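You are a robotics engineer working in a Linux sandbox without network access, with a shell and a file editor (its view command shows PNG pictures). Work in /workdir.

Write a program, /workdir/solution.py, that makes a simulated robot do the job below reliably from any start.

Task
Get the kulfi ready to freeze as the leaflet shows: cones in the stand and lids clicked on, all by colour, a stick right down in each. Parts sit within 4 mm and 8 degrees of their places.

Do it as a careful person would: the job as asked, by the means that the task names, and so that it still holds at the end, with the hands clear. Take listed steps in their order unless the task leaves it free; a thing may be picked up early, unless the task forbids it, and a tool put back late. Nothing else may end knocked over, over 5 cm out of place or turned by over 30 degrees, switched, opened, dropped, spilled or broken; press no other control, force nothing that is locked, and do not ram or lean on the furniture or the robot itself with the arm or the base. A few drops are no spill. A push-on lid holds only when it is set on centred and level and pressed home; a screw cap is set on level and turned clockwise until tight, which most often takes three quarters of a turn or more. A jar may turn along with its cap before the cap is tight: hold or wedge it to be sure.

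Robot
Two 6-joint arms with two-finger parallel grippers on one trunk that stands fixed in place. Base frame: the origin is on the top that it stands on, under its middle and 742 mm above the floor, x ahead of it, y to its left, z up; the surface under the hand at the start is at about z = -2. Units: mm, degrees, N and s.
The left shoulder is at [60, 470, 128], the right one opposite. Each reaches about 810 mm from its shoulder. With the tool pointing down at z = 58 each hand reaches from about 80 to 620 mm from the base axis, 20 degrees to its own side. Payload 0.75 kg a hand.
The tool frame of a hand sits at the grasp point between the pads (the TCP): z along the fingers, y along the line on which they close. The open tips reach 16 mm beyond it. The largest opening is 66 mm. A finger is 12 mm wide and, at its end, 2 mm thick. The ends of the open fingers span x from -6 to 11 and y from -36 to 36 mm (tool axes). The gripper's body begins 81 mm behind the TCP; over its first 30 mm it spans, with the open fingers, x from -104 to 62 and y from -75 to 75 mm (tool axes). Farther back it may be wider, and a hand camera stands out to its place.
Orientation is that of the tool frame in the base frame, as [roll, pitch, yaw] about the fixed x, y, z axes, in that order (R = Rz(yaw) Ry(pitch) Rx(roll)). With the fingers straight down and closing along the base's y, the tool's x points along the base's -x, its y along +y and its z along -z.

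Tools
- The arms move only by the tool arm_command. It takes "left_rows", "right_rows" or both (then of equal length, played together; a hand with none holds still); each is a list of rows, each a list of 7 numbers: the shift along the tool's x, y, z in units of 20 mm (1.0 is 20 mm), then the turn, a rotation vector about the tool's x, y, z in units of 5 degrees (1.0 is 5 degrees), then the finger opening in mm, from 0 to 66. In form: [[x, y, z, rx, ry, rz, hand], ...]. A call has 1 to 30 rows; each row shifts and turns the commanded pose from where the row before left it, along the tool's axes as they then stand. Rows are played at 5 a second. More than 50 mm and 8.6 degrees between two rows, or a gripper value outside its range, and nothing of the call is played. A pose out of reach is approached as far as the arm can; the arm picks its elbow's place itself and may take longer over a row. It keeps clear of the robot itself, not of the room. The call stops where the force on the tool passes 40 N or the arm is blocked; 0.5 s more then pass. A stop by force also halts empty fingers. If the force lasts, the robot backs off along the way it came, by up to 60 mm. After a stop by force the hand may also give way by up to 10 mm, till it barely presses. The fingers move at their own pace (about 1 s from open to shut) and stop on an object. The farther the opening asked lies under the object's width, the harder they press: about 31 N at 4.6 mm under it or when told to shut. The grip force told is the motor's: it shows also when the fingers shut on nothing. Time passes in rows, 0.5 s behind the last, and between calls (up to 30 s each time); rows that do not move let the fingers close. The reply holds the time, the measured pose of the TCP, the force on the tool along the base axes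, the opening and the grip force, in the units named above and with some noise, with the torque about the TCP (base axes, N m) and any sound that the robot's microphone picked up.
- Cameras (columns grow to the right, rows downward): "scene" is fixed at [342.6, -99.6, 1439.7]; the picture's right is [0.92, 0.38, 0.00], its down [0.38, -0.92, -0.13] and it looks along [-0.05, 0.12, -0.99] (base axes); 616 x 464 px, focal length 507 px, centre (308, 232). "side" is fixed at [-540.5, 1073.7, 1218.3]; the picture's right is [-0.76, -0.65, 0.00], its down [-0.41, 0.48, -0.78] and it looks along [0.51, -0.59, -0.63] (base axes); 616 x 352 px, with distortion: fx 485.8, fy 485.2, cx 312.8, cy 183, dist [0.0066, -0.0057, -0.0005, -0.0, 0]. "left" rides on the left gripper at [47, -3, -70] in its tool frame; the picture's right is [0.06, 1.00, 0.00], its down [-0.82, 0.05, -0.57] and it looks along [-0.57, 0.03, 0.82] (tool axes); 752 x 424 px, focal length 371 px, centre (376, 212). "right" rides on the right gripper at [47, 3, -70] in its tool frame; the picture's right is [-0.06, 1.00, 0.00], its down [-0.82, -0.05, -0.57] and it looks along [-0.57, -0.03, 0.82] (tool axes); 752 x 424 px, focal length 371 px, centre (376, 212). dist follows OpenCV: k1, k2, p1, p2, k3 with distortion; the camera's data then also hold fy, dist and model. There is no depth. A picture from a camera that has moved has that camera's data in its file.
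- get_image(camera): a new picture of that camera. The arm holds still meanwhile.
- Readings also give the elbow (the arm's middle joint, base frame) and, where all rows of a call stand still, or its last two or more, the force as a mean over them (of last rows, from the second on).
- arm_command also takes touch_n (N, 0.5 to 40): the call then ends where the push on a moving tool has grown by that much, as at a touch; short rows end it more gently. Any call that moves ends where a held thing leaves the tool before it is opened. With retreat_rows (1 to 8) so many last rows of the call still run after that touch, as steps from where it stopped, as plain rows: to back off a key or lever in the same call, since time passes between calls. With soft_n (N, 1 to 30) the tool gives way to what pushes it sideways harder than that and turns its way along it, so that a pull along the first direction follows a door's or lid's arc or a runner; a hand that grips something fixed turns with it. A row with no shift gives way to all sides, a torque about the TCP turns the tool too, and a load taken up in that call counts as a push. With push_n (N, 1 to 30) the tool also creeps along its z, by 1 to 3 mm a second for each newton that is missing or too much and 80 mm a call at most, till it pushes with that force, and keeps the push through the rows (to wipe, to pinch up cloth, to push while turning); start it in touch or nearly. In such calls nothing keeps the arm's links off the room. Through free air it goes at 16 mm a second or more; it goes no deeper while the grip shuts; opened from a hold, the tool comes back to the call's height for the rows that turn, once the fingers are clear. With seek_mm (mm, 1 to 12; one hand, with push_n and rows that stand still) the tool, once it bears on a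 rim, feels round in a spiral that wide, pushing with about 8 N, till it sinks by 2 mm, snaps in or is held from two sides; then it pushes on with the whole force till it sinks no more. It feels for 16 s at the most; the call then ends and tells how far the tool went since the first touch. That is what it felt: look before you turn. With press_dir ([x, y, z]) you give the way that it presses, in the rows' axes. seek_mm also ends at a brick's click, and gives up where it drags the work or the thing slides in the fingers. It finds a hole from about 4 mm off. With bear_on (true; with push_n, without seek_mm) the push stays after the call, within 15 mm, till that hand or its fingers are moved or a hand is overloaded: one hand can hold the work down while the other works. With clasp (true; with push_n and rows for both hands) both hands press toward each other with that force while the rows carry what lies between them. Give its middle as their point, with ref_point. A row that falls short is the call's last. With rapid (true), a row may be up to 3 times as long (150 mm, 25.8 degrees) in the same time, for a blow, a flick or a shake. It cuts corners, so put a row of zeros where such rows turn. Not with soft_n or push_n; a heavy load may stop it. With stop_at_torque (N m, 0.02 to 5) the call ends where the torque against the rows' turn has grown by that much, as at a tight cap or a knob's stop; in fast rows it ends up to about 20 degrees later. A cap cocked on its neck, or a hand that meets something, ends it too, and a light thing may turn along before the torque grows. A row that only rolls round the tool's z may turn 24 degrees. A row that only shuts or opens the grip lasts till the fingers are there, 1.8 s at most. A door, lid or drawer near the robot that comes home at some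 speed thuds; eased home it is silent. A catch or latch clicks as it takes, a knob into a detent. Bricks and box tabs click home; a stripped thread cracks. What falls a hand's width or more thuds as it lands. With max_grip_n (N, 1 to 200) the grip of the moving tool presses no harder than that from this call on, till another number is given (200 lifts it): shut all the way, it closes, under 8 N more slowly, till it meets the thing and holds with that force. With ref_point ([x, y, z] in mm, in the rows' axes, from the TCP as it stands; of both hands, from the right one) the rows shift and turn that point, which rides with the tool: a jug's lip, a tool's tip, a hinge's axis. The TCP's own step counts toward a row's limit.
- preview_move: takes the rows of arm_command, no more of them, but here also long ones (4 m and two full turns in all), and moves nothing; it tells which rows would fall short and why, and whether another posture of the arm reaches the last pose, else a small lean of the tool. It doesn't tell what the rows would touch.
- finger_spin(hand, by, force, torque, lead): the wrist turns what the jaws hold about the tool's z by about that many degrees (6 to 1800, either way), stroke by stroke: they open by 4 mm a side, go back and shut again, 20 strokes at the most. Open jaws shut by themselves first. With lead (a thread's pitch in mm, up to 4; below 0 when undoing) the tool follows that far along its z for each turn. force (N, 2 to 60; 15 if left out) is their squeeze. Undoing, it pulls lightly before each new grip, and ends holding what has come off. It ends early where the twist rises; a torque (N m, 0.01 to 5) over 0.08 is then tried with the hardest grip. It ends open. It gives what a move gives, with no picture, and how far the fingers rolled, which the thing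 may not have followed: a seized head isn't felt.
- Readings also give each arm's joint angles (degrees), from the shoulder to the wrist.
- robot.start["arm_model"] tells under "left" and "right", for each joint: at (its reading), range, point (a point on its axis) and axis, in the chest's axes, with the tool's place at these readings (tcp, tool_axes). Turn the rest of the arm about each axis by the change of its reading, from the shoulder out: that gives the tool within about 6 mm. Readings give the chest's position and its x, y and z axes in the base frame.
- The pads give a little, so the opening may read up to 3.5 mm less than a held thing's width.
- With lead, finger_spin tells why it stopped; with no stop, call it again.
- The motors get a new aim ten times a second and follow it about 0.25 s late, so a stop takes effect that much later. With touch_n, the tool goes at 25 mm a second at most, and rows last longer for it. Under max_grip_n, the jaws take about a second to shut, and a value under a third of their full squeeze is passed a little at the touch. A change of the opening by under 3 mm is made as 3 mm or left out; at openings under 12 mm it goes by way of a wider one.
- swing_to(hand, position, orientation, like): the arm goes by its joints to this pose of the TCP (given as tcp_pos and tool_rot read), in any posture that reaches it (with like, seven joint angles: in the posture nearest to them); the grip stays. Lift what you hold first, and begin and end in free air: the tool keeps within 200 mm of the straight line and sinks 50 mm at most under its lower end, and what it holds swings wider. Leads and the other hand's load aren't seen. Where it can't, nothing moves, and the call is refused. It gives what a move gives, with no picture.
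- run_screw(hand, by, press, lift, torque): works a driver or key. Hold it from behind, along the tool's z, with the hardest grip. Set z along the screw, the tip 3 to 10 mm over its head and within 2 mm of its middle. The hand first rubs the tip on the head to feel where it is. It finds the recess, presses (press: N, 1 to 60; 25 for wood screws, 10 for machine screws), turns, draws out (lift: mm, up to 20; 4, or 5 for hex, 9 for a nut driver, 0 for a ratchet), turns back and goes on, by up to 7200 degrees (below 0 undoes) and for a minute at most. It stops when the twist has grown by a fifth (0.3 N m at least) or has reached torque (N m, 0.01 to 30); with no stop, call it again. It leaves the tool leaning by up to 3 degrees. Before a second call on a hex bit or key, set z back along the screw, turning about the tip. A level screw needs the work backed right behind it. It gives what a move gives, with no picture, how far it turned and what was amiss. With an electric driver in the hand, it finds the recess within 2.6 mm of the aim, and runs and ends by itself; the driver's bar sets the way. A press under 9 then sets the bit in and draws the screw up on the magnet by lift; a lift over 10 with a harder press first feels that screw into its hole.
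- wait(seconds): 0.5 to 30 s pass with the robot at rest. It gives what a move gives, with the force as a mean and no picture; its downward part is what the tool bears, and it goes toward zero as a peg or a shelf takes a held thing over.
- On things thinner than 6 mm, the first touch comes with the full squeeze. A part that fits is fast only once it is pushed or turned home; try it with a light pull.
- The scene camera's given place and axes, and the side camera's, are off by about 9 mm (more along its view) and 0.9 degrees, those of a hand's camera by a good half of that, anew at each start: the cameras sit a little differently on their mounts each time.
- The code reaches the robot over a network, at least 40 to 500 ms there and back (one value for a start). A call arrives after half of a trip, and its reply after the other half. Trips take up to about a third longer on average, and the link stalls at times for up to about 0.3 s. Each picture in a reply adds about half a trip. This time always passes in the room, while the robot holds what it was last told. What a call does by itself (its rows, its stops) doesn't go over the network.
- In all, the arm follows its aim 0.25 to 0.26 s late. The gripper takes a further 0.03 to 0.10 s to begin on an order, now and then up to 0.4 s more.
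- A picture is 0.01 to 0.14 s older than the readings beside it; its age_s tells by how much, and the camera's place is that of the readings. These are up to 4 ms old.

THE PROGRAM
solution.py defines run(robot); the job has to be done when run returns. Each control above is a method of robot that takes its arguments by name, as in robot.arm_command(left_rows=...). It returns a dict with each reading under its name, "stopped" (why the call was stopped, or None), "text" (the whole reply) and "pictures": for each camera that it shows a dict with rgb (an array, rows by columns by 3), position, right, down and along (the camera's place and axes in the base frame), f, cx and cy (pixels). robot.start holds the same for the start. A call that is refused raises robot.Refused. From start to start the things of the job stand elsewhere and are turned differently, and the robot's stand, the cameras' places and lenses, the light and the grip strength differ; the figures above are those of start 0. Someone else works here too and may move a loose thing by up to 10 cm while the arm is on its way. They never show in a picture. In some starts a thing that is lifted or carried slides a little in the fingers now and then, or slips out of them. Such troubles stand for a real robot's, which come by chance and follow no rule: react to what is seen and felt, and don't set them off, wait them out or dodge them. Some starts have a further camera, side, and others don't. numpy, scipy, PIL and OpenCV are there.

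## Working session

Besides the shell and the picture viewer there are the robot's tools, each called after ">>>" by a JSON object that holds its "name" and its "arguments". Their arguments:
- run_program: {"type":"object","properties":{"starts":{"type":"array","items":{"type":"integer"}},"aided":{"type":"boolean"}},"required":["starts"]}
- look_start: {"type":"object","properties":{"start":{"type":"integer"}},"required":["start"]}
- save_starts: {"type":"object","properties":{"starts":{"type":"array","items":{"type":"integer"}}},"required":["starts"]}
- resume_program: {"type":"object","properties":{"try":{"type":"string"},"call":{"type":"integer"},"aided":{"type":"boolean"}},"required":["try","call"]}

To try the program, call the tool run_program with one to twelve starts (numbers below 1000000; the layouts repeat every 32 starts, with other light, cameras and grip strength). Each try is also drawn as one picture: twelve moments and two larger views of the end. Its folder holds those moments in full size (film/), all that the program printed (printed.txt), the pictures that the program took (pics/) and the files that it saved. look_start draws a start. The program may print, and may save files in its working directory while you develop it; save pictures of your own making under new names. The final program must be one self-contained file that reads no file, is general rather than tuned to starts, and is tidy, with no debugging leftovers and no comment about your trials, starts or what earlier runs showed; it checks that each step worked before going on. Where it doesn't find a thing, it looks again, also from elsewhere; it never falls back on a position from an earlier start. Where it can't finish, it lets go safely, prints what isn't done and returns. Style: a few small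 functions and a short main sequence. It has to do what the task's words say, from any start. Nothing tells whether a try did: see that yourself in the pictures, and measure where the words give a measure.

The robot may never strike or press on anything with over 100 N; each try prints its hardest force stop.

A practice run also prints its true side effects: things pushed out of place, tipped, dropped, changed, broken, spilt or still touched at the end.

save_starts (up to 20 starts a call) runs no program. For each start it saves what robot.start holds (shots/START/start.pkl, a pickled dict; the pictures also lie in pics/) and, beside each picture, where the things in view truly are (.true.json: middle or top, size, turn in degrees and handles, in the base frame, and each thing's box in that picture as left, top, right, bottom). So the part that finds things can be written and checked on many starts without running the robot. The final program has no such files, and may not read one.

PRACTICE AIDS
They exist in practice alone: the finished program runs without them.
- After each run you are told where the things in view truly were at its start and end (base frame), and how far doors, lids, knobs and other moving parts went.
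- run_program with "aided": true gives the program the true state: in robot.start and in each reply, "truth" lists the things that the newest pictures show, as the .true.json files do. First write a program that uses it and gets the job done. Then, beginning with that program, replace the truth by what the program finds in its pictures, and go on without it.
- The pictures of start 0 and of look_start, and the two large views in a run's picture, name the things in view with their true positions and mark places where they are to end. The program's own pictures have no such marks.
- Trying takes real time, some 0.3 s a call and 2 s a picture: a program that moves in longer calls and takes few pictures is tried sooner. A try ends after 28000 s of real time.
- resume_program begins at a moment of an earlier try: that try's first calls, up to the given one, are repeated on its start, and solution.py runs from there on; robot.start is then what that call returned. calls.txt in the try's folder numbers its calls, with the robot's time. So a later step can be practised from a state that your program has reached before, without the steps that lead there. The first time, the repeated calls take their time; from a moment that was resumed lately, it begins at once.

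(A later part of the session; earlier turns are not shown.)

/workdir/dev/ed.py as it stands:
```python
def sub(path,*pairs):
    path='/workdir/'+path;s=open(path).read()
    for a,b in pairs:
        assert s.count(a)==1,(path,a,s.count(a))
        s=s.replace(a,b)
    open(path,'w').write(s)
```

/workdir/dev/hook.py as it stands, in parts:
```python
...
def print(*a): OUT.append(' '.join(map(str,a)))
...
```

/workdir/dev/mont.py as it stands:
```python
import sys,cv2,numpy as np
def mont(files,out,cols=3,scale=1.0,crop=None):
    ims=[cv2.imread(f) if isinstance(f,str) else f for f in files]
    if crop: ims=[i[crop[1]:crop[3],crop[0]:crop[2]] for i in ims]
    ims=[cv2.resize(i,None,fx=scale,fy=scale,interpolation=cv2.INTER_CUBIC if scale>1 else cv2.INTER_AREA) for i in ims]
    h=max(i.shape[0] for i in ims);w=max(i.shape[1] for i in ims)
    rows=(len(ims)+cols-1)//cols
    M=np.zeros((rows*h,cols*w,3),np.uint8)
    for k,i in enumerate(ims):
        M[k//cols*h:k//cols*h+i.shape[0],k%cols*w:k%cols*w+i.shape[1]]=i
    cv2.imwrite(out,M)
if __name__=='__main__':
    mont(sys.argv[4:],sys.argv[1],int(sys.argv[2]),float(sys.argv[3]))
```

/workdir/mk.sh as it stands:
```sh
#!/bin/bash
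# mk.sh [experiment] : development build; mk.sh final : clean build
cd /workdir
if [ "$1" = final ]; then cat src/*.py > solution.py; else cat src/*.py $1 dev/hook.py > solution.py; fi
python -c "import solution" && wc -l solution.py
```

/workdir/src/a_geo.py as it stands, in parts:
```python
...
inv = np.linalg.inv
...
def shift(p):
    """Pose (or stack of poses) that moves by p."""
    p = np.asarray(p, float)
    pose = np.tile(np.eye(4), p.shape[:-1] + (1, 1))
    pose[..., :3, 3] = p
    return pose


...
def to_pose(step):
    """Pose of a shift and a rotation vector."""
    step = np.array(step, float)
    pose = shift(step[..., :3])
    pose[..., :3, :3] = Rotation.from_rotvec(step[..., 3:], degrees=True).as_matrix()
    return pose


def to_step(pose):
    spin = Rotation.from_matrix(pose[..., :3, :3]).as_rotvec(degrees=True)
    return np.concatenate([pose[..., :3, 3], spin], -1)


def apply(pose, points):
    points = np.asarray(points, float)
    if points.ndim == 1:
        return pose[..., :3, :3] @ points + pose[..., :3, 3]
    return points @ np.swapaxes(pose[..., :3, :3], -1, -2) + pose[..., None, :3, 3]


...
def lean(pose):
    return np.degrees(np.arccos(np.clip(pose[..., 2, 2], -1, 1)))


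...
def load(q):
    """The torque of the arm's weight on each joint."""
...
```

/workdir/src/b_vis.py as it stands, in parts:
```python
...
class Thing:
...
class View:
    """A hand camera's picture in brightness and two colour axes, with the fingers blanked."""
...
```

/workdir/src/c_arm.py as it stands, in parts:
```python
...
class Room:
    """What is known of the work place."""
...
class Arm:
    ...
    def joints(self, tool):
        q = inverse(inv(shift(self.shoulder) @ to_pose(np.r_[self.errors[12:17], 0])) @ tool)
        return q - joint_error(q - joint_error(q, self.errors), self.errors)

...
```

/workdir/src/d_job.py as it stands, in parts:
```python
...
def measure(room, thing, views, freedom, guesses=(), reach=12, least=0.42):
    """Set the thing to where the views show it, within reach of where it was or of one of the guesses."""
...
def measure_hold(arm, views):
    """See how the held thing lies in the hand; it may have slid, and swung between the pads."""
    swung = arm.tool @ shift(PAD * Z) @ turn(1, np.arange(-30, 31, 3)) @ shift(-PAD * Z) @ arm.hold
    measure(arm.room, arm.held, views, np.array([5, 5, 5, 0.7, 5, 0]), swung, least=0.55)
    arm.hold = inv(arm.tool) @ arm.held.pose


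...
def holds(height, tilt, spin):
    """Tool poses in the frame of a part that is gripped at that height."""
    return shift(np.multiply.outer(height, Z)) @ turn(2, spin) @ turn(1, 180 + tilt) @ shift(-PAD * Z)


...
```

View /tmp/m.png

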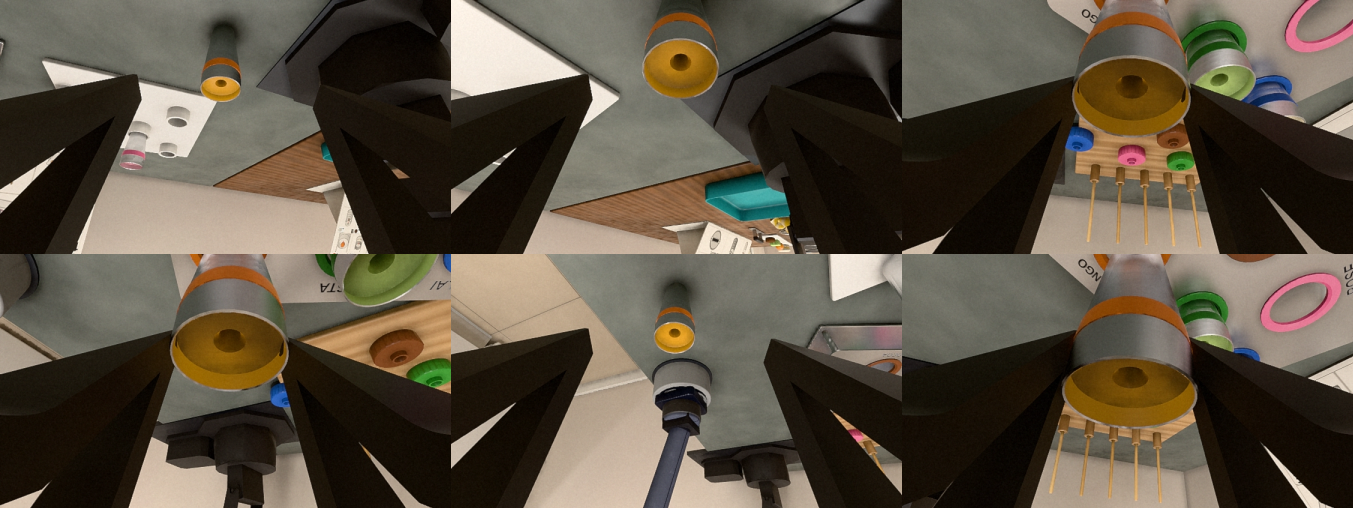

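```bash
cd /workdir/dev && cat > /tmp/a.py <<'E'
import sys,json,types;sys.path.insert(0,'/workdir/dev')
from base import *
st=pickle.load(open('/workdir/shots/0/start.pkl','rb'));room=Room();arm=Arm(types.SimpleNamespace(start=st),'left',room)
def vw(n):
    f=glob.glob(f'/workdir/runs/021_start11251/pics/{n}_left.json')[0];j=json.load(open(f));c=shift(j['position']);c[:3,:3]=np.c_[j['right'],j['down'],j['along']];c=to_pose(to_step(c))
    tool=c@inv(arm.mount);arm.q=arm.joints(tool);j['rgb']=cv2.imread(f[:-4]+'png')[...,::-1].copy();return View(j,c,[(tool,39)],0.5)
v=vw('46[2-5]');R=[]
for tl in (-40,-25,-10):
    h=inv(holds(72,tl,0));t=Thing('cone','orange',arm.tool@h);arm.held,arm.hold=t,h
    try: measure_hold(arm,[v]);R.append((t.support,arm.hold))
    except Trouble: pass
good=max(R,key=lambda r:r[0])[1];print('good',apply(inv(good),8*Z),np.degrees(np.arcsin(good[0,2])))
for n in (375,388,400,413):
    v=vw(n);t=Thing('cone','orange',arm.tool@good);arm.held,arm.hold=t,good;t0=time.time()
    try: measure_hold(arm,[v]);print(n,round(t.support,2),apply(inv(arm.hold),8*Z),round(lean(t.pose),1),round(time.time()-t0,2))
    except Trouble: print(n,'lost')
E
OMP_NUM_THREADS=1 timeout 200 python /tmp/a.py
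python - <<'E'
from ed import sub
sub('src/d_job.py',("""    measure(arm.room, arm.held, views, np.array([5, 5, 5, 0.7, 5, 0]), swung, least=0.55)
""","""    measure(arm.room, arm.held, views, np.array([5, 5, 5, 0.7, 5, 0]), [*swung, *shift(-14 * Z) @ swung], least=0.55)
"""))
E
OMP_NUM_THREADS=1 timeout 200 python /tmp/a.py
python - <<'E'
for s in (9201,12276):
    L=[l.split() for l in open(f'/workdir/runs/021_start{s}/calls.txt')];t=0;o=''
    for l in L:
        o+=f'\n{l[0]}:' if 'image' in l[3] else f' {float(l[1])-t:.1f}';t=float(l[1])
    print(s);print('\n'.join(x for x in o.split('\n')[1:] if len(x.split())>7 and 430<int(x.split(':')[0])<720))
E
```

```text
good [12.37 -0.94 61.57] -20.101179180549416
375 0.6 [16.27 -0.83 71.93] 20.9 0.68
388 0.55 [17.25 -0.93 62.16] 22.5 0.75
400 0.59 [16.09 -1.03 73.08] 18.8 0.69
413 0.57 [16.26 -0.86 72.39] 23.7 0.75
good [12.37 -0.94 61.58] -20.108086583458768
375 0.84 [12.76 -0.75 77.8 ] 3.7 1.19
388 0.87 [12.78 -0.8  77.77] 3.8 1.16
400 0.87 [12.83 -0.77 77.69] 3.3 1.15
413 0.84 [12.78 -0.65 77.82] 3.2 1.21
9201
446: 1.8 1.4 1.4 1.2 1.5 1.3 1.2 2.4 4.4
458: 3.0 1.6 1.4 1.2 1.2 1.6 1.2 2.1 3.7
473: 1.1 1.5 2.4 1.0 1.0 1.6 2.1 6.5
497: 1.2 1.2 3.0 1.0 1.0 2.0 2.3 2.7
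521: 1.9 1.4 1.4 1.4 1.2 1.3 1.2 1.2 1.2 2.4 3.3
535: 4.4 1.7 1.2 1.4 1.2 1.6 1.9 2.4 1.0 1.0 2.8 1.0 1.4 2.3 2.2 3.4
567: 2.4 1.4 1.4 1.3 1.2 1.2 1.2 2.4 4.7
579: 2.9 1.6 1.4 1.4 1.3 1.6 1.8 1.2 2.0 4.2
605: 1.9 1.4 1.4 1.2 1.3 1.2 1.2 1.2 1.2 2.4 4.4
619: 2.9 1.6 1.4 1.2 1.3 1.6 1.8 2.0 1.2 2.0 5.6
636: 1.7 1.4 1.7 1.4 2.0 4.7 4.7
646: 2.7 1.4 1.5 1.2 1.2 1.4 1.4 2.4 1.2 1.2 2.5 5.0 2.1
670: 1.7 1.5 1.7 1.4 2.0 4.9 4.7
680: 2.7 1.4 1.4 1.2 1.4 1.6 2.5 1.4 1.2 2.4 6.7 1.2 2.5
703: 1.7 1.4 1.7 1.4 2.0 5.5 4.7
713: 2.5 1.0 1.4 1.0 2.1 6.6 3.0 2.6 4.5
12276
438: 3.2 1.9 1.6 1.4 1.4 1.9 1.4 2.2 3.8
464: 2.2 1.6 1.8 1.4 1.4 1.5 1.4 1.4 1.4 1.5 2.6 3.0
479: 6.0 1.8 1.7 1.6 1.4 1.8 2.0 1.4 2.3 2.8
505: 2.1 1.6 1.7 1.4 1.6 1.4 1.4 2.7 2.5
517: 4.4 1.8 1.7 1.6 1.4 1.8 2.0 1.4 2.3 3.5
543: 2.1 1.7 1.6 1.4 1.4 1.4 1.4 1.4 2.5 3.9
556: 6.4 1.8 1.6 1.7 1.4 1.8 2.1 1.5 2.2 4.5
572: 2.1 1.6 1.8 1.6 2.5 5.3 4.9
583: 3.3 1.6 1.6 1.4 1.4 1.5 1.4 1.5 1.6 1.6 2.6 1.6 1.4 2.4 6.9 1.5 2.7
610: 2.0 1.7 1.8 1.6 2.4 5.1 5.0
620: 3.0 1.7 1.6 1.5 1.6 1.6 2.9 1.4 1.5 2.6 6.8 1.4 3.0
642: 2.1 1.6 1.8 1.6 2.4 4.5 5.5
652: 3.2 1.6 1.7 1.4 1.6 1.6 2.6 1.6 1.5 2.6 7.1 1.4 2.6
675: 2.0 1.6 1.8 1.6 2.2 4.6 5.5
685: 3.3 1.6 1.6 1.4 1.6 1.7 2.6 1.4 1.5 2.6 5.8 2.5
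707: 2.0 1.6 1.8 1.6 2.4 7.0 1.8 6.1
718: 3.3 1.7 1.6 1.4 1.6 1.7 2.6 1.4 2.0 2.7 6.6 3.2
```

```bash
cd /workdir && ./mk.sh final && md5sum solution.py && python - <<'E'
L=[l.split() for l in open('/workdir/runs/021_start12276/calls.txt')];t=0;o=''
for l in L:
    o+=f'\n{l[0]}:' if 'image' in l[3] else f' {float(l[1])-t:.1f}';t=float(l[1])
print('\n'.join(x for x in o.split('\n')[1:] if len(x.split())>7 and 375<int(x.split(':')[0])<420))
E
```

```text
1102 solution.py
e0733dcf23722d82c061a53d9c5bd9c8  solution.py
381: 2.4 1.7 1.6 1.5 1.6 1.4 1.6 2.5 3.7
393: 3.2 1.9 1.6 1.6 1.4 1.8 2.0 2.9 1.2 1.4 2.4 1.3 1.6 2.2 2.0 4.2
```

>>> {"name": "run_program", "arguments": {"starts": [13301,14326,15351,16376,17401,18426,19451,20476,21501,32019,64007,96017]}}

```text
start 13301: the program ran to its end; ended at 1772 s after 797 calls; force stops 0; side effects: none; picture: runs/022_start13301/film.png
truly, at the start (base frame, mm): kulfi stand middle [283.0, -81.0, 19.0], turned -17.0 degrees; blue kulfi cone middle [456.0, 323.0, 45.0], turned 34.0 degrees; kulfi stick middle [237.0, -418.0, 70.0], turned -90.0 degrees; green kulfi cone middle [225.0, 366.0, 45.0], turned -41.0 degrees; kulfi stick middle [287.0, -418.0, 70.0], turned -90.0 degrees; orange kulfi cone middle [333.0, 75.0, 9.0], turned 121.0 degrees; kulfi stick middle [337.0, -418.0, 70.0], turned -90.0 degrees; pink kulfi cone middle [337.0, 293.0, 45.0], turned 70.0 degrees; kulfi stick middle [387.0, -419.0, 70.0], turned -90.0 degrees; brown kulfi cone middle [186.0, 216.0, 45.0], turned 116.0 degrees; kulfi stick middle [437.0, -419.0, 70.0], turned -90.0 degrees; blue kulfi lid middle [179.0, -277.0, 9.0], turned -54.0 degrees; green kulfi lid middle [384.0, -367.0, 13.0], turned -139.0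 degrees; orange kulfi lid middle [467.0, -207.0, 9.0], turned -1.0 degrees; pink kulfi lid middle [292.0, -343.0, 13.0], turned -90.0 degrees; brown kulfi lid middle [333.0, -242.0, 13.0], turned 126.0 degrees
truly, at the end (base frame, mm): kulfi stand middle [283.0, -81.0, 19.0], turned -17.0 degrees; blue kulfi cone middle [218.0, -30.0, 42.0], turned -21.0 degrees; kulfi stick middle [309.0, -126.0, 71.0], turned -175.0 degrees; green kulfi cone middle [291.0, -52.0, 42.0], turned 54.0 degrees; kulfi stick middle [366.0, -75.0, 71.0], turned 166.0 degrees; orange kulfi cone middle [366.0, -75.0, 42.0], turned 152.0 degrees; kulfi stick middle [217.0, -31.0, 71.0], turned -33.0 degrees; pink kulfi cone middle [235.0, -104.0, 42.0], turned 30.0 degrees; kulfi stick middle [291.0, -53.0, 71.0], turned -43.0 degrees; brown kulfi cone middle [310.0, -125.0, 42.0], turned -138.0 degrees; kulfi stick middle [235.0, -104.0, 71.0], turned -42.0 degrees; blue kulfi lid middle [218.0, -30.0, 82.0], turned -118.0 degrees; green kulfi lid middle [292.0, -52.0, 82.0], turned -32.0 degrees; orange kulfi lid middle [366.0, -75.0, 82.0], turned 46.0 degrees; pink kulfi lid middle [235.0, -104.0, 82.0], turned -66.0 degrees; brown kulfi lid middle [310.0, -125.0, 82.0], turned 130.0 degrees
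fit_part: it isn't in its place yet
fit_part: the left arm fell short: stopped in row 7 (left hand): the held thing left the tool; the commanded pose is now the measured one
fit_part: the orange cone isn't where it should be
fit_part: it isn't in its place yet
The kulfi is ready to freeze.

start 14326: the simulator could not run this start; take another

start 15351: the program ran to its end; ended at 2080 s after 789 calls; force stops 0; side effects: none; picture: runs/022_start15351/film.png
truly, at the start (base frame, mm): kulfi stand middle [314.0, -112.0, 23.0], turned -89.0 degrees; blue kulfi cone middle [458.0, 289.0, 48.0], turned -134.0 degrees; kulfi stick middle [207.0, -457.0, 73.0], turned -94.0 degrees; green kulfi cone middle [233.0, 383.0, 12.0], turned 163.0 degrees; kulfi stick middle [257.0, -461.0, 73.0], turned -94.0 degrees; orange kulfi cone middle [400.0, 82.0, 48.0], turned 132.0 degrees; kulfi stick middle [307.0, -464.0, 73.0], turned -94.0 degrees; pink kulfi cone middle [304.0, 167.0, 48.0], turned -127.0 degrees; kulfi stick middle [357.0, -468.0, 73.0], turned -94.0 degrees; brown kulfi cone middle [199.0, 148.0, 48.0], turned 173.0 degrees; kulfi stick middle [407.0, -472.0, 73.0], turned -94.0 degrees; blue kulfi lid middle [172.0, -328.0, 16.0], turned 1.0 degrees; green kulfi lid middle [357.0, -393.0, 17.0], turned -94.0 degrees; orange kulfi lid middle [435.0, -297.0, 17.0], turned -174.0 degrees; pink kulfi lid middle [268.0, -386.0, 17.0], turned -94.0 degrees; brown kulfi lid middle [325.0, -289.0, 17.0], turned -97.0 degrees
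truly, at the end (base frame, mm): kulfi stand middle [314.0, -112.0, 23.0], turned -89.0 degrees; blue kulfi cone middle [344.0, -34.0, 45.0], turned -172.0 degrees; kulfi stick middle [280.0, -150.0, 74.0], turned 63.0 degrees; green kulfi cone middle [345.0, -113.0, 45.0], turned -89.0 degrees; kulfi stick middle [345.0, -114.0, 74.0], turned 95.0 degrees; orange kulfi cone middle [345.0, -190.0, 45.0], turned 36.0 degrees; kulfi stick middle [344.0, -33.0, 74.0], turned -26.0 degrees; pink kulfi cone middle [279.0, -74.0, 45.0], turned -143.0 degrees; kulfi stick middle [279.0, -74.0, 74.0], turned -2.0 degrees; brown kulfi cone middle [280.0, -151.0, 45.0], turned 35.0 degrees; kulfi stick middle [345.0, -191.0, 74.0], turned -36.0 degrees; blue kulfi lid middle [344.0, -34.0, 86.0], turned -66.0 degrees; green kulfi lid middle [345.0, -113.0, 86.0], turned -177.0 degrees; orange kulfi lid middle [345.0, -190.0, 86.0], turned 145.0 degrees; pink kulfi lid middle [279.0, -74.0, 86.0], turned -121.0 degrees; brown kulfi lid middle [280.0, -151.0, 86.0], turned -79.0 degrees
fit_part: it isn't in its place yet
fit_part: the green lid isn't where it should be
fit_part: the green lid isn't where it should be
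fit_part: it has shifted in the hand
The kulfi is ready to freeze.

start 16376: the program ran to its end; ended at 1664 s after 757 calls; force stops 0; side effects: none; picture: runs/022_start16376/film.png
truly, at the start (base frame, mm): kulfi stand middle [277.0, -122.0, 26.0], turned -10.0 degrees; blue kulfi cone middle [423.0, 284.0, 51.0], turned 95.0 degrees; kulfi stick middle [239.0, -434.0, 76.0], turned -48.0 degrees; green kulfi cone middle [171.0, 311.0, 51.0], turned -2.0 degrees; kulfi stick middle [289.0, -432.0, 76.0], turned -82.0 degrees; orange kulfi cone middle [420.0, 110.0, 51.0], turned -118.0 degrees; kulfi stick middle [337.0, -428.0, 76.0], turned -86.0 degrees; pink kulfi cone middle [302.0, 178.0, 51.0], turned -169.0 degrees; kulfi stick middle [391.0, -428.0, 76.0], turned -99.0 degrees; brown kulfi cone middle [235.0, 37.0, 15.0], turned -176.0 degrees; kulfi stick middle [437.0, -427.0, 76.0], turned -101.0 degrees; blue kulfi lid middle [135.0, -291.0, 10.0], turned 145.0 degrees; green kulfi lid middle [383.0, -353.0, 20.0], turned -88.0 degrees; orange kulfi lid middle [434.0, -252.0, 20.0], turned -93.0 degrees; pink kulfi lid middle [286.0, -358.0, 20.0], turned -89.0 degrees; brown kulfi lid middle [326.0, -263.0, 20.0], turned 113.0 degrees
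truly, at the end (base frame, mm): kulfi stand middle [277.0, -122.0, 26.0], turned -10.0 degrees; blue kulfi cone middle [205.0, -79.0, 48.0], turned 58.0 degrees; kulfi stick middle [359.0, -107.0, 77.0], turned -96.0 degrees; green kulfi cone middle [282.0, -93.0, 48.0], turned -144.0 degrees; kulfi stick middle [205.0, -80.0, 77.0], turned -36.0 degrees; orange kulfi cone middle [359.0, -106.0, 48.0], turned -133.0 degrees; kulfi stick middle [233.0, -150.0, 77.0], turned -33.0 degrees; pink kulfi cone middle [233.0, -149.0, 48.0], turned 45.0 degrees; kulfi stick middle [282.0, -94.0, 77.0], turned -29.0 degrees; brown kulfi cone middle [310.0, -165.0, 48.0], turned -10.0 degrees; kulfi stick middle [311.0, -165.0, 77.0], turned -46.0 degrees; blue kulfi lid middle [205.0, -79.0, 89.0], turned 75.0 degrees; green kulfi lid middle [282.0, -93.0, 89.0], turned -105.0 degrees; orange kulfi lid middle [359.0, -106.0, 89.0], turned -44.0 degrees; pink kulfi lid middle [233.0, -149.0, 89.0], turned -64.0 degrees; brown kulfi lid middle [310.0, -165.0, 89.0], turned 140.0 degrees
fit_part: it isn't in its place yet
fit_part: it isn't in its place yet
The kulfi is ready to freeze.

start 17401: the program ran to its end; ended at 1658 s after 737 calls; force stops 0; side effects: none; picture: runs/022_start17401/film.png
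truly, at the start (base frame, mm): kulfi stand middle [365.0, 21.0, 24.0], turned -111.0 degrees; blue kulfi cone middle [435.0, 327.0, 49.0], turned -8.0 degrees; kulfi stick middle [278.0, -354.0, 74.0], turned -93.0 degrees; green kulfi cone middle [214.0, 366.0, 49.0], turned 84.0 degrees; kulfi stick middle [328.0, -357.0, 74.0], turned -93.0 degrees; orange kulfi cone middle [438.0, 256.0, 49.0], turned -85.0 degrees; kulfi stick middle [378.0, -360.0, 74.0], turned -93.0 degrees; pink kulfi cone middle [348.0, 277.0, 49.0], turned -26.0 degrees; kulfi stick middle [428.0, -363.0, 74.0], turned -93.0 degrees; brown kulfi cone middle [166.0, 233.0, 39.0], turned -143.0 degrees; kulfi stick middle [478.0, -365.0, 74.0], turned -93.0 degrees; blue kulfi lid middle [249.0, -238.0, 18.0], turned -111.0 degrees; green kulfi lid middle [427.0, -307.0, 18.0], turned 162.0 degrees; orange kulfi lid middle [495.0, -172.0, 18.0], turned 10.0 degrees; pink kulfi lid middle [337.0, -282.0, 18.0], turned -93.0 degrees; brown kulfi lid middle [386.0, -210.0, 18.0], turned -93.0 degrees
truly, at the end (base frame, mm): kulfi stand middle [365.0, 21.0, 24.0], turned -111.0 degrees; blue kulfi cone middle [419.0, 84.0, 46.0], turned -13.0 degrees; kulfi stick middle [393.0, 11.0, 75.0], turned 161.0 degrees; green kulfi cone middle [393.0, 11.0, 46.0], turned -155.0 degrees; kulfi stick middle [318.0, -2.0, 75.0], turned 164.0 degrees; orange kulfi cone middle [365.0, -62.0, 46.0], turned 117.0 degrees; kulfi stick middle [344.0, 70.0, 75.0], turned -163.0 degrees; pink kulfi cone middle [344.0, 71.0, 46.0], turned -43.0 degrees; kulfi stick middle [419.0, 85.0, 75.0], turned 42.0 degrees; brown kulfi cone middle [318.0, -2.0, 46.0], turned -29.0 degrees; kulfi stick middle [365.0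, -62.0, 75.0], turned -58.0 degrees; blue kulfi lid middle [419.0, 84.0, 87.0], turned 99.0 degrees; green kulfi lid middle [393.0, 11.0, 87.0], turned -1.0 degrees; orange kulfi lid middle [365.0, -62.0, 87.0], turned 106.0 degrees; pink kulfi lid middle [344.0, 71.0, 87.0], turned 99.0 degrees; brown kulfi lid middle [318.0, -2.0, 87.0], turned 72.0 degrees
fit_part: it is caught on its way in
The kulfi is ready to freeze.

start 18426: the program ran to its end; ended at 1660 s after 758 calls; force stops 0; side effects: none; picture: runs/022_start18426/film.png
truly, at the start (base frame, mm): kulfi stand middle [302.0, -45.0, 19.0], turned -90.0 degrees; blue kulfi cone middle [404.0, 268.0, 44.0], turned -44.0 degrees; kulfi stick middle [259.0, -416.0, 69.0], turned -85.0 degrees; green kulfi cone middle [184.0, 247.0, 44.0], turned -49.0 degrees; kulfi stick middle [309.0, -412.0, 69.0], turned -85.0 degrees; orange kulfi cone middle [461.0, 80.0, 9.0], turned 14.0 degrees; kulfi stick middle [359.0, -408.0, 69.0], turned -85.0 degrees; pink kulfi cone middle [316.0, 235.0, 44.0], turned -82.0 degrees; kulfi stick middle [409.0, -404.0, 69.0], turned -85.0 degrees; brown kulfi cone middle [193.0, 186.0, 44.0], turned 9.0 degrees; kulfi stick middle [459.0, -400.0, 69.0], turned -85.0 degrees; blue kulfi lid middle [178.0, -323.0, 3.0], turned -135.0 degrees; green kulfi lid middle [398.0, -330.0, 13.0], turned -85.0 degrees; orange kulfi lid middle [465.0, -242.0, 13.0], turned -27.0 degrees; pink kulfi lid middle [308.0, -337.0, 13.0], turned -85.0 degrees; brown kulfi lid middle [347.0, -259.0, 13.0], turned -85.0 degrees
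truly, at the end (base frame, mm): kulfi stand middle [302.0, -45.0, 19.0], turned -90.0 degrees; blue kulfi cone middle [332.0, 33.0, 41.0], turned -96.0 degrees; kulfi stick middle [332.0, -123.0, 70.0], turned -155.0 degrees; green kulfi cone middle [331.0, -44.0, 41.0], turned -177.0 degrees; kulfi stick middle [332.0, -44.0, 70.0], turned -158.0 degrees; orange kulfi cone middle [332.0, -123.0, 41.0], turned -49.0 degrees; kulfi stick middle [333.0, 33.0, 70.0], turned -50.0 degrees; pink kulfi cone middle [268.0, -6.0, 41.0], turned -115.0 degrees; kulfi stick middle [268.0, -5.0, 70.0], turned -26.0 degrees; brown kulfi cone middle [267.0, -84.0, 41.0], turned 7.0 degrees; kulfi stick middle [267.0, -84.0, 70.0], turned -37.0 degrees; blue kulfi lid middle [332.0, 33.0, 82.0], turned 81.0 degrees; green kulfi lid middle [331.0, -44.0, 82.0], turned 161.0 degrees; orange kulfi lid middle [332.0, -123.0, 82.0], turned -91.0 degrees; pink kulfi lid middle [268.0, -6.0, 82.0], turned 62.0 degrees; brown kulfi lid middle [267.0, -84.0, 82.0], turned -33.0 degrees
fit_part: it isn't in its place yet
fit_part: it isn't in its place yet
The kulfi is ready to freeze.

start 19451: the program ran to its end; ended at 1658 s after 720 calls; force stops 0; side effects: none; picture: runs/022_start19451/film.png
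truly, at the start (base frame, mm): kulfi stand middle [321.0, -92.0, 18.0], turned -97.0 degrees; blue kulfi cone middle [443.0, 349.0, 34.0], turned -10.0 degrees; kulfi stick middle [245.0, -455.0, 69.0], turned -89.0 degrees; green kulfi cone middle [211.0, 299.0, 44.0], turned 119.0 degrees; kulfi stick middle [295.0, -454.0, 69.0], turned -89.0 degrees; orange kulfi cone middle [482.0, 165.0, 44.0], turned -81.0 degrees; kulfi stick middle [345.0, -453.0, 69.0], turned -89.0 degrees; pink kulfi cone middle [371.0, 248.0, 44.0], turned 99.0 degrees; kulfi stick middle [395.0, -452.0, 69.0], turned -89.0 degrees; brown kulfi cone middle [173.0, 155.0, 8.0], turned 64.0 degrees; kulfi stick middle [445.0, -451.0, 69.0], turned -89.0 degrees; blue kulfi lid middle [210.0, -310.0, 12.0], turned 126.0 degrees; green kulfi lid middle [389.0, -377.0, 12.0], turned -89.0 degrees; orange kulfi lid middle [452.0, -239.0, 9.0], turned -121.0 degrees; pink kulfi lid middle [294.0, -392.0, 12.0], turned 123.0 degrees; brown kulfi lid middle [342.0, -303.0, 12.0], turned -89.0 degrees
truly, at the end (base frame, mm): kulfi stand middle [321.0, -92.0, 18.0], turned -97.0 degrees; blue kulfi cone middle [362.0, -18.0, 41.0], turned -61.0 degrees; kulfi stick middle [292.0, -48.0, 70.0], turned -148.0 degrees; green kulfi cone middle [351.0, -97.0, 41.0], turned -143.0 degrees; kulfi stick middle [363.0, -17.0, 70.0], turned -39.0 degrees; orange kulfi cone middle [340.0, -174.0, 41.0], turned -145.0 degrees; kulfi stick middle [340.0, -173.0, 70.0], turned -39.0 degrees; pink kulfi cone middle [292.0, -49.0, 41.0], turned 69.0 degrees; kulfi stick middle [281.0, -127.0, 70.0], turned -29.0 degrees; brown kulfi cone middle [281.0, -127.0, 41.0], turned -145.0 degrees; kulfi stick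 middle [351.0, -97.0, 70.0], turned -34.0 degrees; blue kulfi lid middle [362.0, -18.0, 81.0], turned -61.0 degrees; green kulfi lid middle [351.0, -97.0, 81.0], turned -51.0 degrees; orange kulfi lid middle [340.0, -174.0, 81.0], turned -103.0 degrees; pink kulfi lid middle [292.0, -49.0, 81.0], turned 71.0 degrees; brown kulfi lid middle [281.0, -127.0, 81.0], turned -41.0 degrees
fit_part: it isn't in its place yet
The kulfi is ready to freeze.

start 20476: the program ran to its end; ended at 1708 s after 734 calls; force stops 1, the hardest at 40 N; side effects: none; picture: runs/022_start20476/film.png
truly, at the start (base frame, mm): kulfi stand middle [373.0, -14.0, 18.0], turned -86.0 degrees; blue kulfi cone middle [425.0, 345.0, 44.0], turned -38.0 degrees; kulfi stick middle [295.0, -362.0, 69.0], turned -83.0 degrees; green kulfi cone middle [173.0, 386.0, 44.0], turned 122.0 degrees; kulfi stick middle [345.0, -357.0, 69.0], turned -83.0 degrees; orange kulfi cone middle [420.0, 222.0, 44.0], turned 6.0 degrees; kulfi stick middle [395.0, -351.0, 69.0], turned -83.0 degrees; pink kulfi cone middle [312.0, 262.0, 44.0], turned -97.0 degrees; kulfi stick middle [445.0, -345.0, 69.0], turned -83.0 degrees; brown kulfi cone middle [245.0, 170.0, 44.0], turned -122.0 degrees; kulfi stick middle [494.0, -339.0, 69.0], turned -83.0 degrees; blue kulfi lid middle [229.0, -202.0, 10.0], turned 18.0 degrees; green kulfi lid middle [431.0, -271.0, 12.0], turned -83.0 degrees; orange kulfi lid middle [516.0, -230.0, 12.0], turned -128.0 degrees; pink kulfi lid middle [342.0, -282.0, 12.0], turned -83.0 degrees; brown kulfi lid middle [378.0, -202.0, 12.0], turned -83.0 degrees
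truly, at the end (base frame, mm): kulfi stand middle [373.0, -14.0, 18.0], turned -86.0 degrees; blue kulfi cone middle [397.0, 68.0, 41.0], turned -78.0 degrees; kulfi stick middle [339.0, -55.0, 70.0], turned -175.0 degrees; green kulfi cone middle [403.0, -11.0, 41.0], turned -100.0 degrees; kulfi stick middle [336.0, 22.0, 70.0], turned 178.0 degrees; orange kulfi cone middle [408.0, -89.0, 41.0], turned 72.0 degrees; kulfi stick middle [403.0, -11.0, 70.0], turned -74.0 degrees; pink kulfi cone middle [336.0, 23.0, 41.0], turned -107.0 degrees; kulfi stick middle [408.0, -90.0, 70.0], turned -107.0 degrees; brown kulfi cone middle [340.0, -55.0, 41.0], turned -118.0 degrees; kulfi stick middle [397.0, 68.0, 70.0], turned -151.0 degrees; blue kulfi lid middle [397.0, 68.0, 81.0], turned -94.0 degrees; green kulfi lid middle [403.0, -11.0, 81.0], turned 113.0 degrees; orange kulfi lid middle [408.0, -89.0, 81.0], turned -16.0 degrees; pink kulfi lid middle [336.0, 23.0, 81.0], turned 78.0 degrees; brown kulfi lid middle [340.0, -55.0, 81.0], turned -142.0 degrees
fit_part: the right arm fell short: stopped in row 8 (right hand): the force on the tool passed its limit at 40 N (the readings are from after the stop); the commanded pose is now the measured one
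fit_part: it has shifted in the hand
The kulfi is ready to freeze.

start 21501: the program ran to its end; ended at 1721 s after 743 calls; force stops 0; side effects: none; picture: runs/022_start21501/film.png
truly, at the start (base frame, mm): kulfi stand middle [353.0, 3.0, 27.0], turned -177.0 degrees; blue kulfi cone middle [440.0, 345.0, 53.0], turned -91.0 degrees; kulfi stick middle [237.0, -340.0, 78.0], turned -89.0 degrees; green kulfi cone middle [165.0, 322.0, 43.0], turned 65.0 degrees; kulfi stick middle [287.0, -340.0, 78.0], turned -89.0 degrees; orange kulfi cone middle [449.0, 251.0, 53.0], turned -132.0 degrees; kulfi stick middle [337.0, -339.0, 78.0], turned -89.0 degrees; pink kulfi cone middle [359.0, 281.0, 53.0], turned -91.0 degrees; kulfi stick middle [387.0, -338.0, 78.0], turned -89.0 degrees; brown kulfi cone middle [199.0, 169.0, 43.0], turned -36.0 degrees; kulfi stick middle [437.0, -337.0, 78.0], turned -89.0 degrees; blue kulfi lid middle [187.0, -250.0, 19.0], turned -20.0 degrees; green kulfi lid middle [381.0, -263.0, 21.0], turned -89.0 degrees; orange kulfi lid middle [432.0, -151.0, 21.0], turned -84.0 degrees; pink kulfi lid middle [291.0, -265.0, 21.0], turned -89.0 degrees; brown kulfi lid middle [334.0, -189.0, 21.0], turned -89.0 degrees
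truly, at the end (base frame, mm): kulfi stand middle [353.0, 3.0, 27.0], turned -177.0 degrees; blue kulfi cone middle [432.0, -22.0, 50.0], turned -117.0 degrees; kulfi stick middle [313.0, 37.0, 79.0], turned 164.0 degrees; green kulfi cone middle [355.0, -27.0, 50.0], turned -161.0 degrees; kulfi stick middle [278.0, -30.0, 79.0], turned 159.0 degrees; orange kulfi cone middle [277.0, -30.0, 50.0], turned -166.0 degrees; kulfi stick middle [431.0, -22.0, 79.0], turned 96.0 degrees; pink kulfi cone middle [390.0, 40.0, 50.0], turned -111.0 degrees; kulfi stick middle [389.0, 40.0, 79.0], turned 53.0 degrees; brown kulfi cone middle [312.0, 36.0, 50.0], turned -34.0 degrees; kulfi stick middle [355.0, -27.0, 79.0], turned -58.0 degrees; blue kulfi lid middle [432.0, -22.0, 90.0], turned -150.0 degrees; green kulfi lid middle [355.0, -27.0, 90.0], turned 22.0 degrees; orange kulfi lid middle [277.0, -30.0, 90.0], turned -65.0 degrees; pink kulfi lid middle [390.0, 40.0, 90.0], turned 74.0 degrees; brown kulfi lid middle [312.0, 36.0, 90.0], turned 65.0 degrees
fit_part: it is caught on its way in
fit_part: it has shifted in the hand
The kulfi is ready to freeze.

start 32019: the program ran to its end; ended at 1974 s after 781 calls; force stops 0; side effects: none; picture: runs/022_start32019/film.png
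truly, at the start (base frame, mm): kulfi stand middle [296.0, -85.0, 24.0], turned 155.0 degrees; blue kulfi cone middle [500.0, 405.0, 14.0], turned 132.0 degrees; kulfi stick middle [227.0, -429.0, 75.0], turned -88.0 degrees; green kulfi cone middle [230.0, 266.0, 50.0], turned 58.0 degrees; kulfi stick middle [278.0, -430.0, 75.0], turned -90.0 degrees; orange kulfi cone middle [423.0, 38.0, 14.0], turned 0.0 degrees; kulfi stick middle [328.0, -430.0, 75.0], turned -90.0 degrees; pink kulfi cone middle [365.0, 208.0, 50.0], turned -86.0 degrees; kulfi stick middle [378.0, -429.0, 75.0], turned -90.0 degrees; brown kulfi cone middle [291.0, 92.0, 50.0], turned 50.0 degrees; kulfi stick middle [428.0, -429.0, 75.0], turned -90.0 degrees; blue kulfi lid middle [189.0, -326.0, 18.0], turned -76.0 degrees; green kulfi lid middle [373.0, -354.0, 18.0], turned -90.0 degrees; orange kulfi lid middle [442.0, -254.0, 18.0], turned -122.0 degrees; pink kulfi lid middle [283.0, -355.0, 18.0], turned -90.0 degrees; brown kulfi lid middle [327.0, -280.0, 18.0], turned -90.0 degrees
truly, at the end (base frame, mm): kulfi stand middle [296.0, -85.0, 24.0], turned 156.0 degrees; blue kulfi cone middle [355.0, -144.0, 47.0], turned -60.0 degrees; kulfi stick middle [283.0, -111.0, 76.0], turned -114.0 degrees; green kulfi cone middle [283.0, -111.0, 47.0], turned 158.0 degrees; kulfi stick middle [275.0, -36.0, 76.0], turned -153.0 degrees; orange kulfi cone middle [214.0, -80.0, 47.0], turned 146.0 degrees; kulfi stick middle [355.0, -145.0, 76.0], turned -147.0 degrees; pink kulfi cone middle [345.0, -70.0, 47.0], turned -100.0 degrees; kulfi stick middle [213.0, -80.0, 76.0], turned -127.0 degrees; brown kulfi cone middle [275.0, -36.0, 47.0], turned 37.0 degrees; kulfi stick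 middle [346.0, -70.0, 76.0], turned -161.0 degrees; blue kulfi lid middle [355.0, -144.0, 87.0], turned -147.0 degrees; green kulfi lid middle [283.0, -111.0, 87.0], turned 136.0 degrees; orange kulfi lid middle [214.0, -80.0, 87.0], turned -72.0 degrees; pink kulfi lid middle [345.0, -70.0, 87.0], turned -176.0 degrees; brown kulfi lid middle [275.0, -36.0, 87.0], turned -115.0 degrees
fit_part: it isn't in its place yet
fit_part: it isn't in its place yet
fit_part: it isn't in its place yet
The kulfi is ready to freeze.

start 64007: the program ran to its end; ended at 2122 s after 913 calls; force stops 0; side effects: none; picture: runs/022_start64007/film.png
truly, at the start (base frame, mm): kulfi stand middle [297.0, -58.0, 25.0], turned -138.0 degrees; blue kulfi cone middle [502.0, 357.0, 15.0], turned -99.0 degrees; kulfi stick middle [260.0, -415.0, 76.0], turned -90.0 degrees; green kulfi cone middle [224.0, 408.0, 15.0], turned 179.0 degrees; kulfi stick middle [310.0, -415.0, 76.0], turned -90.0 degrees; orange kulfi cone middle [465.0, 116.0, 15.0], turned -163.0 degrees; kulfi stick middle [360.0, -415.0, 76.0], turned -90.0 degrees; pink kulfi cone middle [314.0, 320.0, 51.0], turned 94.0 degrees; kulfi stick middle [410.0, -415.0, 76.0], turned -90.0 degrees; brown kulfi cone middle [270.0, 184.0, 51.0], turned -78.0 degrees; kulfi stick middle [460.0, -415.0, 76.0], turned -90.0 degrees; blue kulfi lid middle [184.0, -300.0, 9.0], turned 162.0 degrees; green kulfi lid middle [405.0, -340.0, 19.0], turned -90.0 degrees; orange kulfi lid middle [451.0, -265.0, 19.0], turned -90.0 degrees; pink kulfi lid middle [317.0, -373.0, 19.0], turned -92.0 degrees; brown kulfi lid middle [353.0, -270.0, 19.0], turned 158.0 degrees
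truly, at the end (base frame, mm): kulfi stand middle [297.0, -58.0, 25.0], turned -138.0 degrees; blue kulfi cone middle [375.0, -28.0, 48.0], turned 165.0 degrees; kulfi stick middle [260.0, -132.0, 77.0], turned -174.0 degrees; green kulfi cone middle [318.0, -80.0, 48.0], turned -178.0 degrees; kulfi stick middle [319.0, -80.0, 77.0], turned -179.0 degrees; orange kulfi cone middle [260.0, -132.0, 48.0], turned -95.0 degrees; kulfi stick middle [375.0, -29.0, 77.0], turned 90.0 degrees; pink kulfi cone middle [302.0, -7.0, 48.0], turned 60.0 degrees; kulfi stick middle [302.0, -8.0, 77.0], turned -35.0 degrees; brown kulfi cone middle [246.0, -59.0, 48.0], turned -95.0 degrees; kulfi stick middle [247.0, -60.0, 77.0], turned -28.0 degrees; blue kulfi lid middle [375.0, -28.0, 88.0], turned -66.0 degrees; green kulfi lid middle [318.0, -80.0, 88.0], turned 8.0 degrees; orange kulfi lid middle [260.0, -132.0, 88.0], turned 173.0 degrees; pink kulfi lid middle [302.0, -7.0, 88.0], turned 55.0 degrees; brown kulfi lid middle [246.0, -59.0, 88.0], turned 132.0 degrees
fit_part: it isn't in its place yet
fit_part: it isn't in its place yet
fit_part: it isn't in its place yet
fit_part: it isn't in its place yet
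fit_part: it isn't in its place yet
fit_part: it isn't in its place yet
fit_part: the pink lid isn't where it should be
fit_part: the pink lid isn't where it should be
The kulfi is ready to freeze.

start 96017: the program ran to its end; ended at 1699 s after 758 calls; force stops 0; side effects: none; picture: runs/022_start96017/film.png
truly, at the start (base frame, mm): kulfi stand middle [361.0, -42.0, 26.0], turned -12.0 degrees; blue kulfi cone middle [401.0, 318.0, 52.0], turned -86.0 degrees; kulfi stick middle [305.0, -404.0, 77.0], turned -83.0 degrees; green kulfi cone middle [133.0, 256.0, 42.0], turned 12.0 degrees; kulfi stick middle [355.0, -398.0, 77.0], turned -83.0 degrees; orange kulfi cone middle [473.0, 83.0, 16.0], turned 11.0 degrees; kulfi stick middle [404.0, -392.0, 77.0], turned -83.0 degrees; pink kulfi cone middle [350.0, 200.0, 52.0], turned -92.0 degrees; kulfi stick middle [454.0, -386.0, 77.0], turned -83.0 degrees; brown kulfi cone middle [170.0, 88.0, 42.0], turned -42.0 degrees; kulfi stick middle [504.0, -380.0, 77.0], turned -83.0 degrees; blue kulfi lid middle [192.0, -257.0, 10.0], turned 158.0 degrees; green kulfi lid middle [436.0, -338.0, 20.0], turned 156.0 degrees; orange kulfi lid middle [495.0, -215.0, 20.0], turned 123.0 degrees; pink kulfi lid middle [351.0, -323.0, 20.0], turned -83.0 degrees; brown kulfi lid middle [387.0, -243.0, 20.0], turned -83.0 degrees
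truly, at the end (base frame, mm): kulfi stand middle [361.0, -42.0, 26.0], turned -12.0 degrees; blue kulfi cone middle [291.0, 4.0, 49.0], turned -127.0 degrees; kulfi stick middle [291.0, 3.0, 78.0], turned -53.0 degrees; green kulfi cone middle [368.0, -12.0, 49.0], turned -94.0 degrees; kulfi stick middle [444.0, -29.0, 78.0], turned -63.0 degrees; orange kulfi cone middle [444.0, -28.0, 49.0], turned 157.0 degrees; kulfi stick middle [317.0, -67.0, 78.0], turned -33.0 degrees; pink kulfi cone middle [316.0, -66.0, 49.0], turned -119.0 degrees; kulfi stick middle [392.0, -84.0, 78.0], turned -39.0 degrees; brown kulfi cone middle [392.0, -83.0, 49.0], turned 87.0 degrees; kulfi stick middle [369.0, -12.0, 78.0], turned -31.0 degrees; blue kulfi lid middle [291.0, 4.0, 89.0], turned 68.0 degrees; green kulfi lid middle [368.0, -12.0, 89.0], turned 2.0 degrees; orange kulfi lid middle [444.0, -28.0, 89.0], turned 136.0 degrees; pink kulfi lid middle [316.0, -66.0, 89.0], turned 138.0 degrees; brown kulfi lid middle [392.0, -83.0, 89.0], turned -159.0 degrees
fit_part: it isn't in its place yet
fit_part: it isn't in its place yet
The kulfi is ready to freeze.
```

```bash
cd /workdir && md5sum solution.py runs/022_start20476/solution.py && grep -c -E "truth|pickle|open\(" solution.py; python - <<'E'
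import sys,glob,cv2;sys.path.insert(0,'/workdir/dev')
from mont import mont
L=[l.split() for l in open('/workdir/runs/022_start20476/calls.txt')];t=0;o=''
for l in L:
    o+=f'\n{l[0]}:' if 'image' in l[3] else f' {float(l[1])-t:.1f}';t=float(l[1])
print('\n'.join(x for x in o.split('\n')[1:] if len(x.split())>14 and 340<int(x.split(':')[0])<560))
mont([sorted(glob.glob(d+'/pics/*.png'))[-1] for d in sorted(glob.glob('/workdir/runs/022_*')) if glob.glob(d+'/pics/*.png')],'/tmp/m.png',4,0.45)
E
```

```text
e0733dcf23722d82c061a53d9c5bd9c8  solution.py
e0733dcf23722d82c061a53d9c5bd9c8  runs/022_start20476/solution.py
0
384: 2.4 1.4 2.0 1.3 1.3 1.3 1.3 1.2 1.3 1.3 1.3 2.3 6.7 2.2 4.5
444: 3.1 1.7 1.5 1.3 1.3 1.7 1.8 2.4 1.1 1.5 2.5 1.0 1.5 2.3 1.9 5.0
553: 3.3 1.4 1.5 1.5 1.3 1.3 1.3 1.4 1.5 2.5 1.3 1.3 2.5 5.4 2.2
```

View /tmp/m.png

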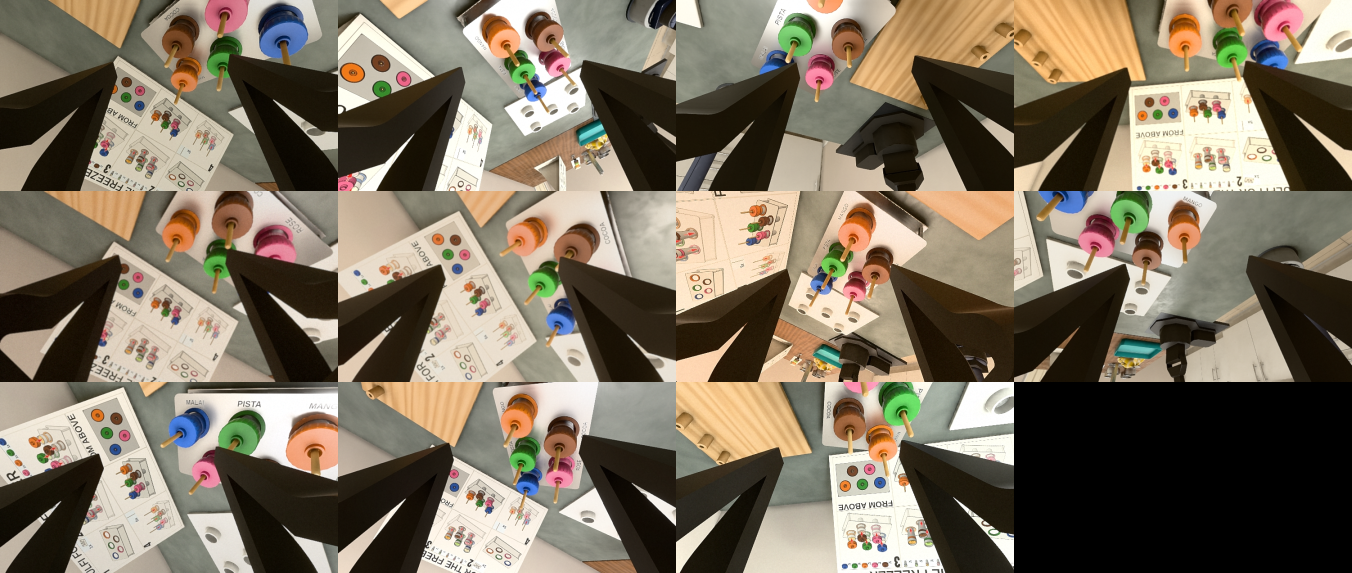

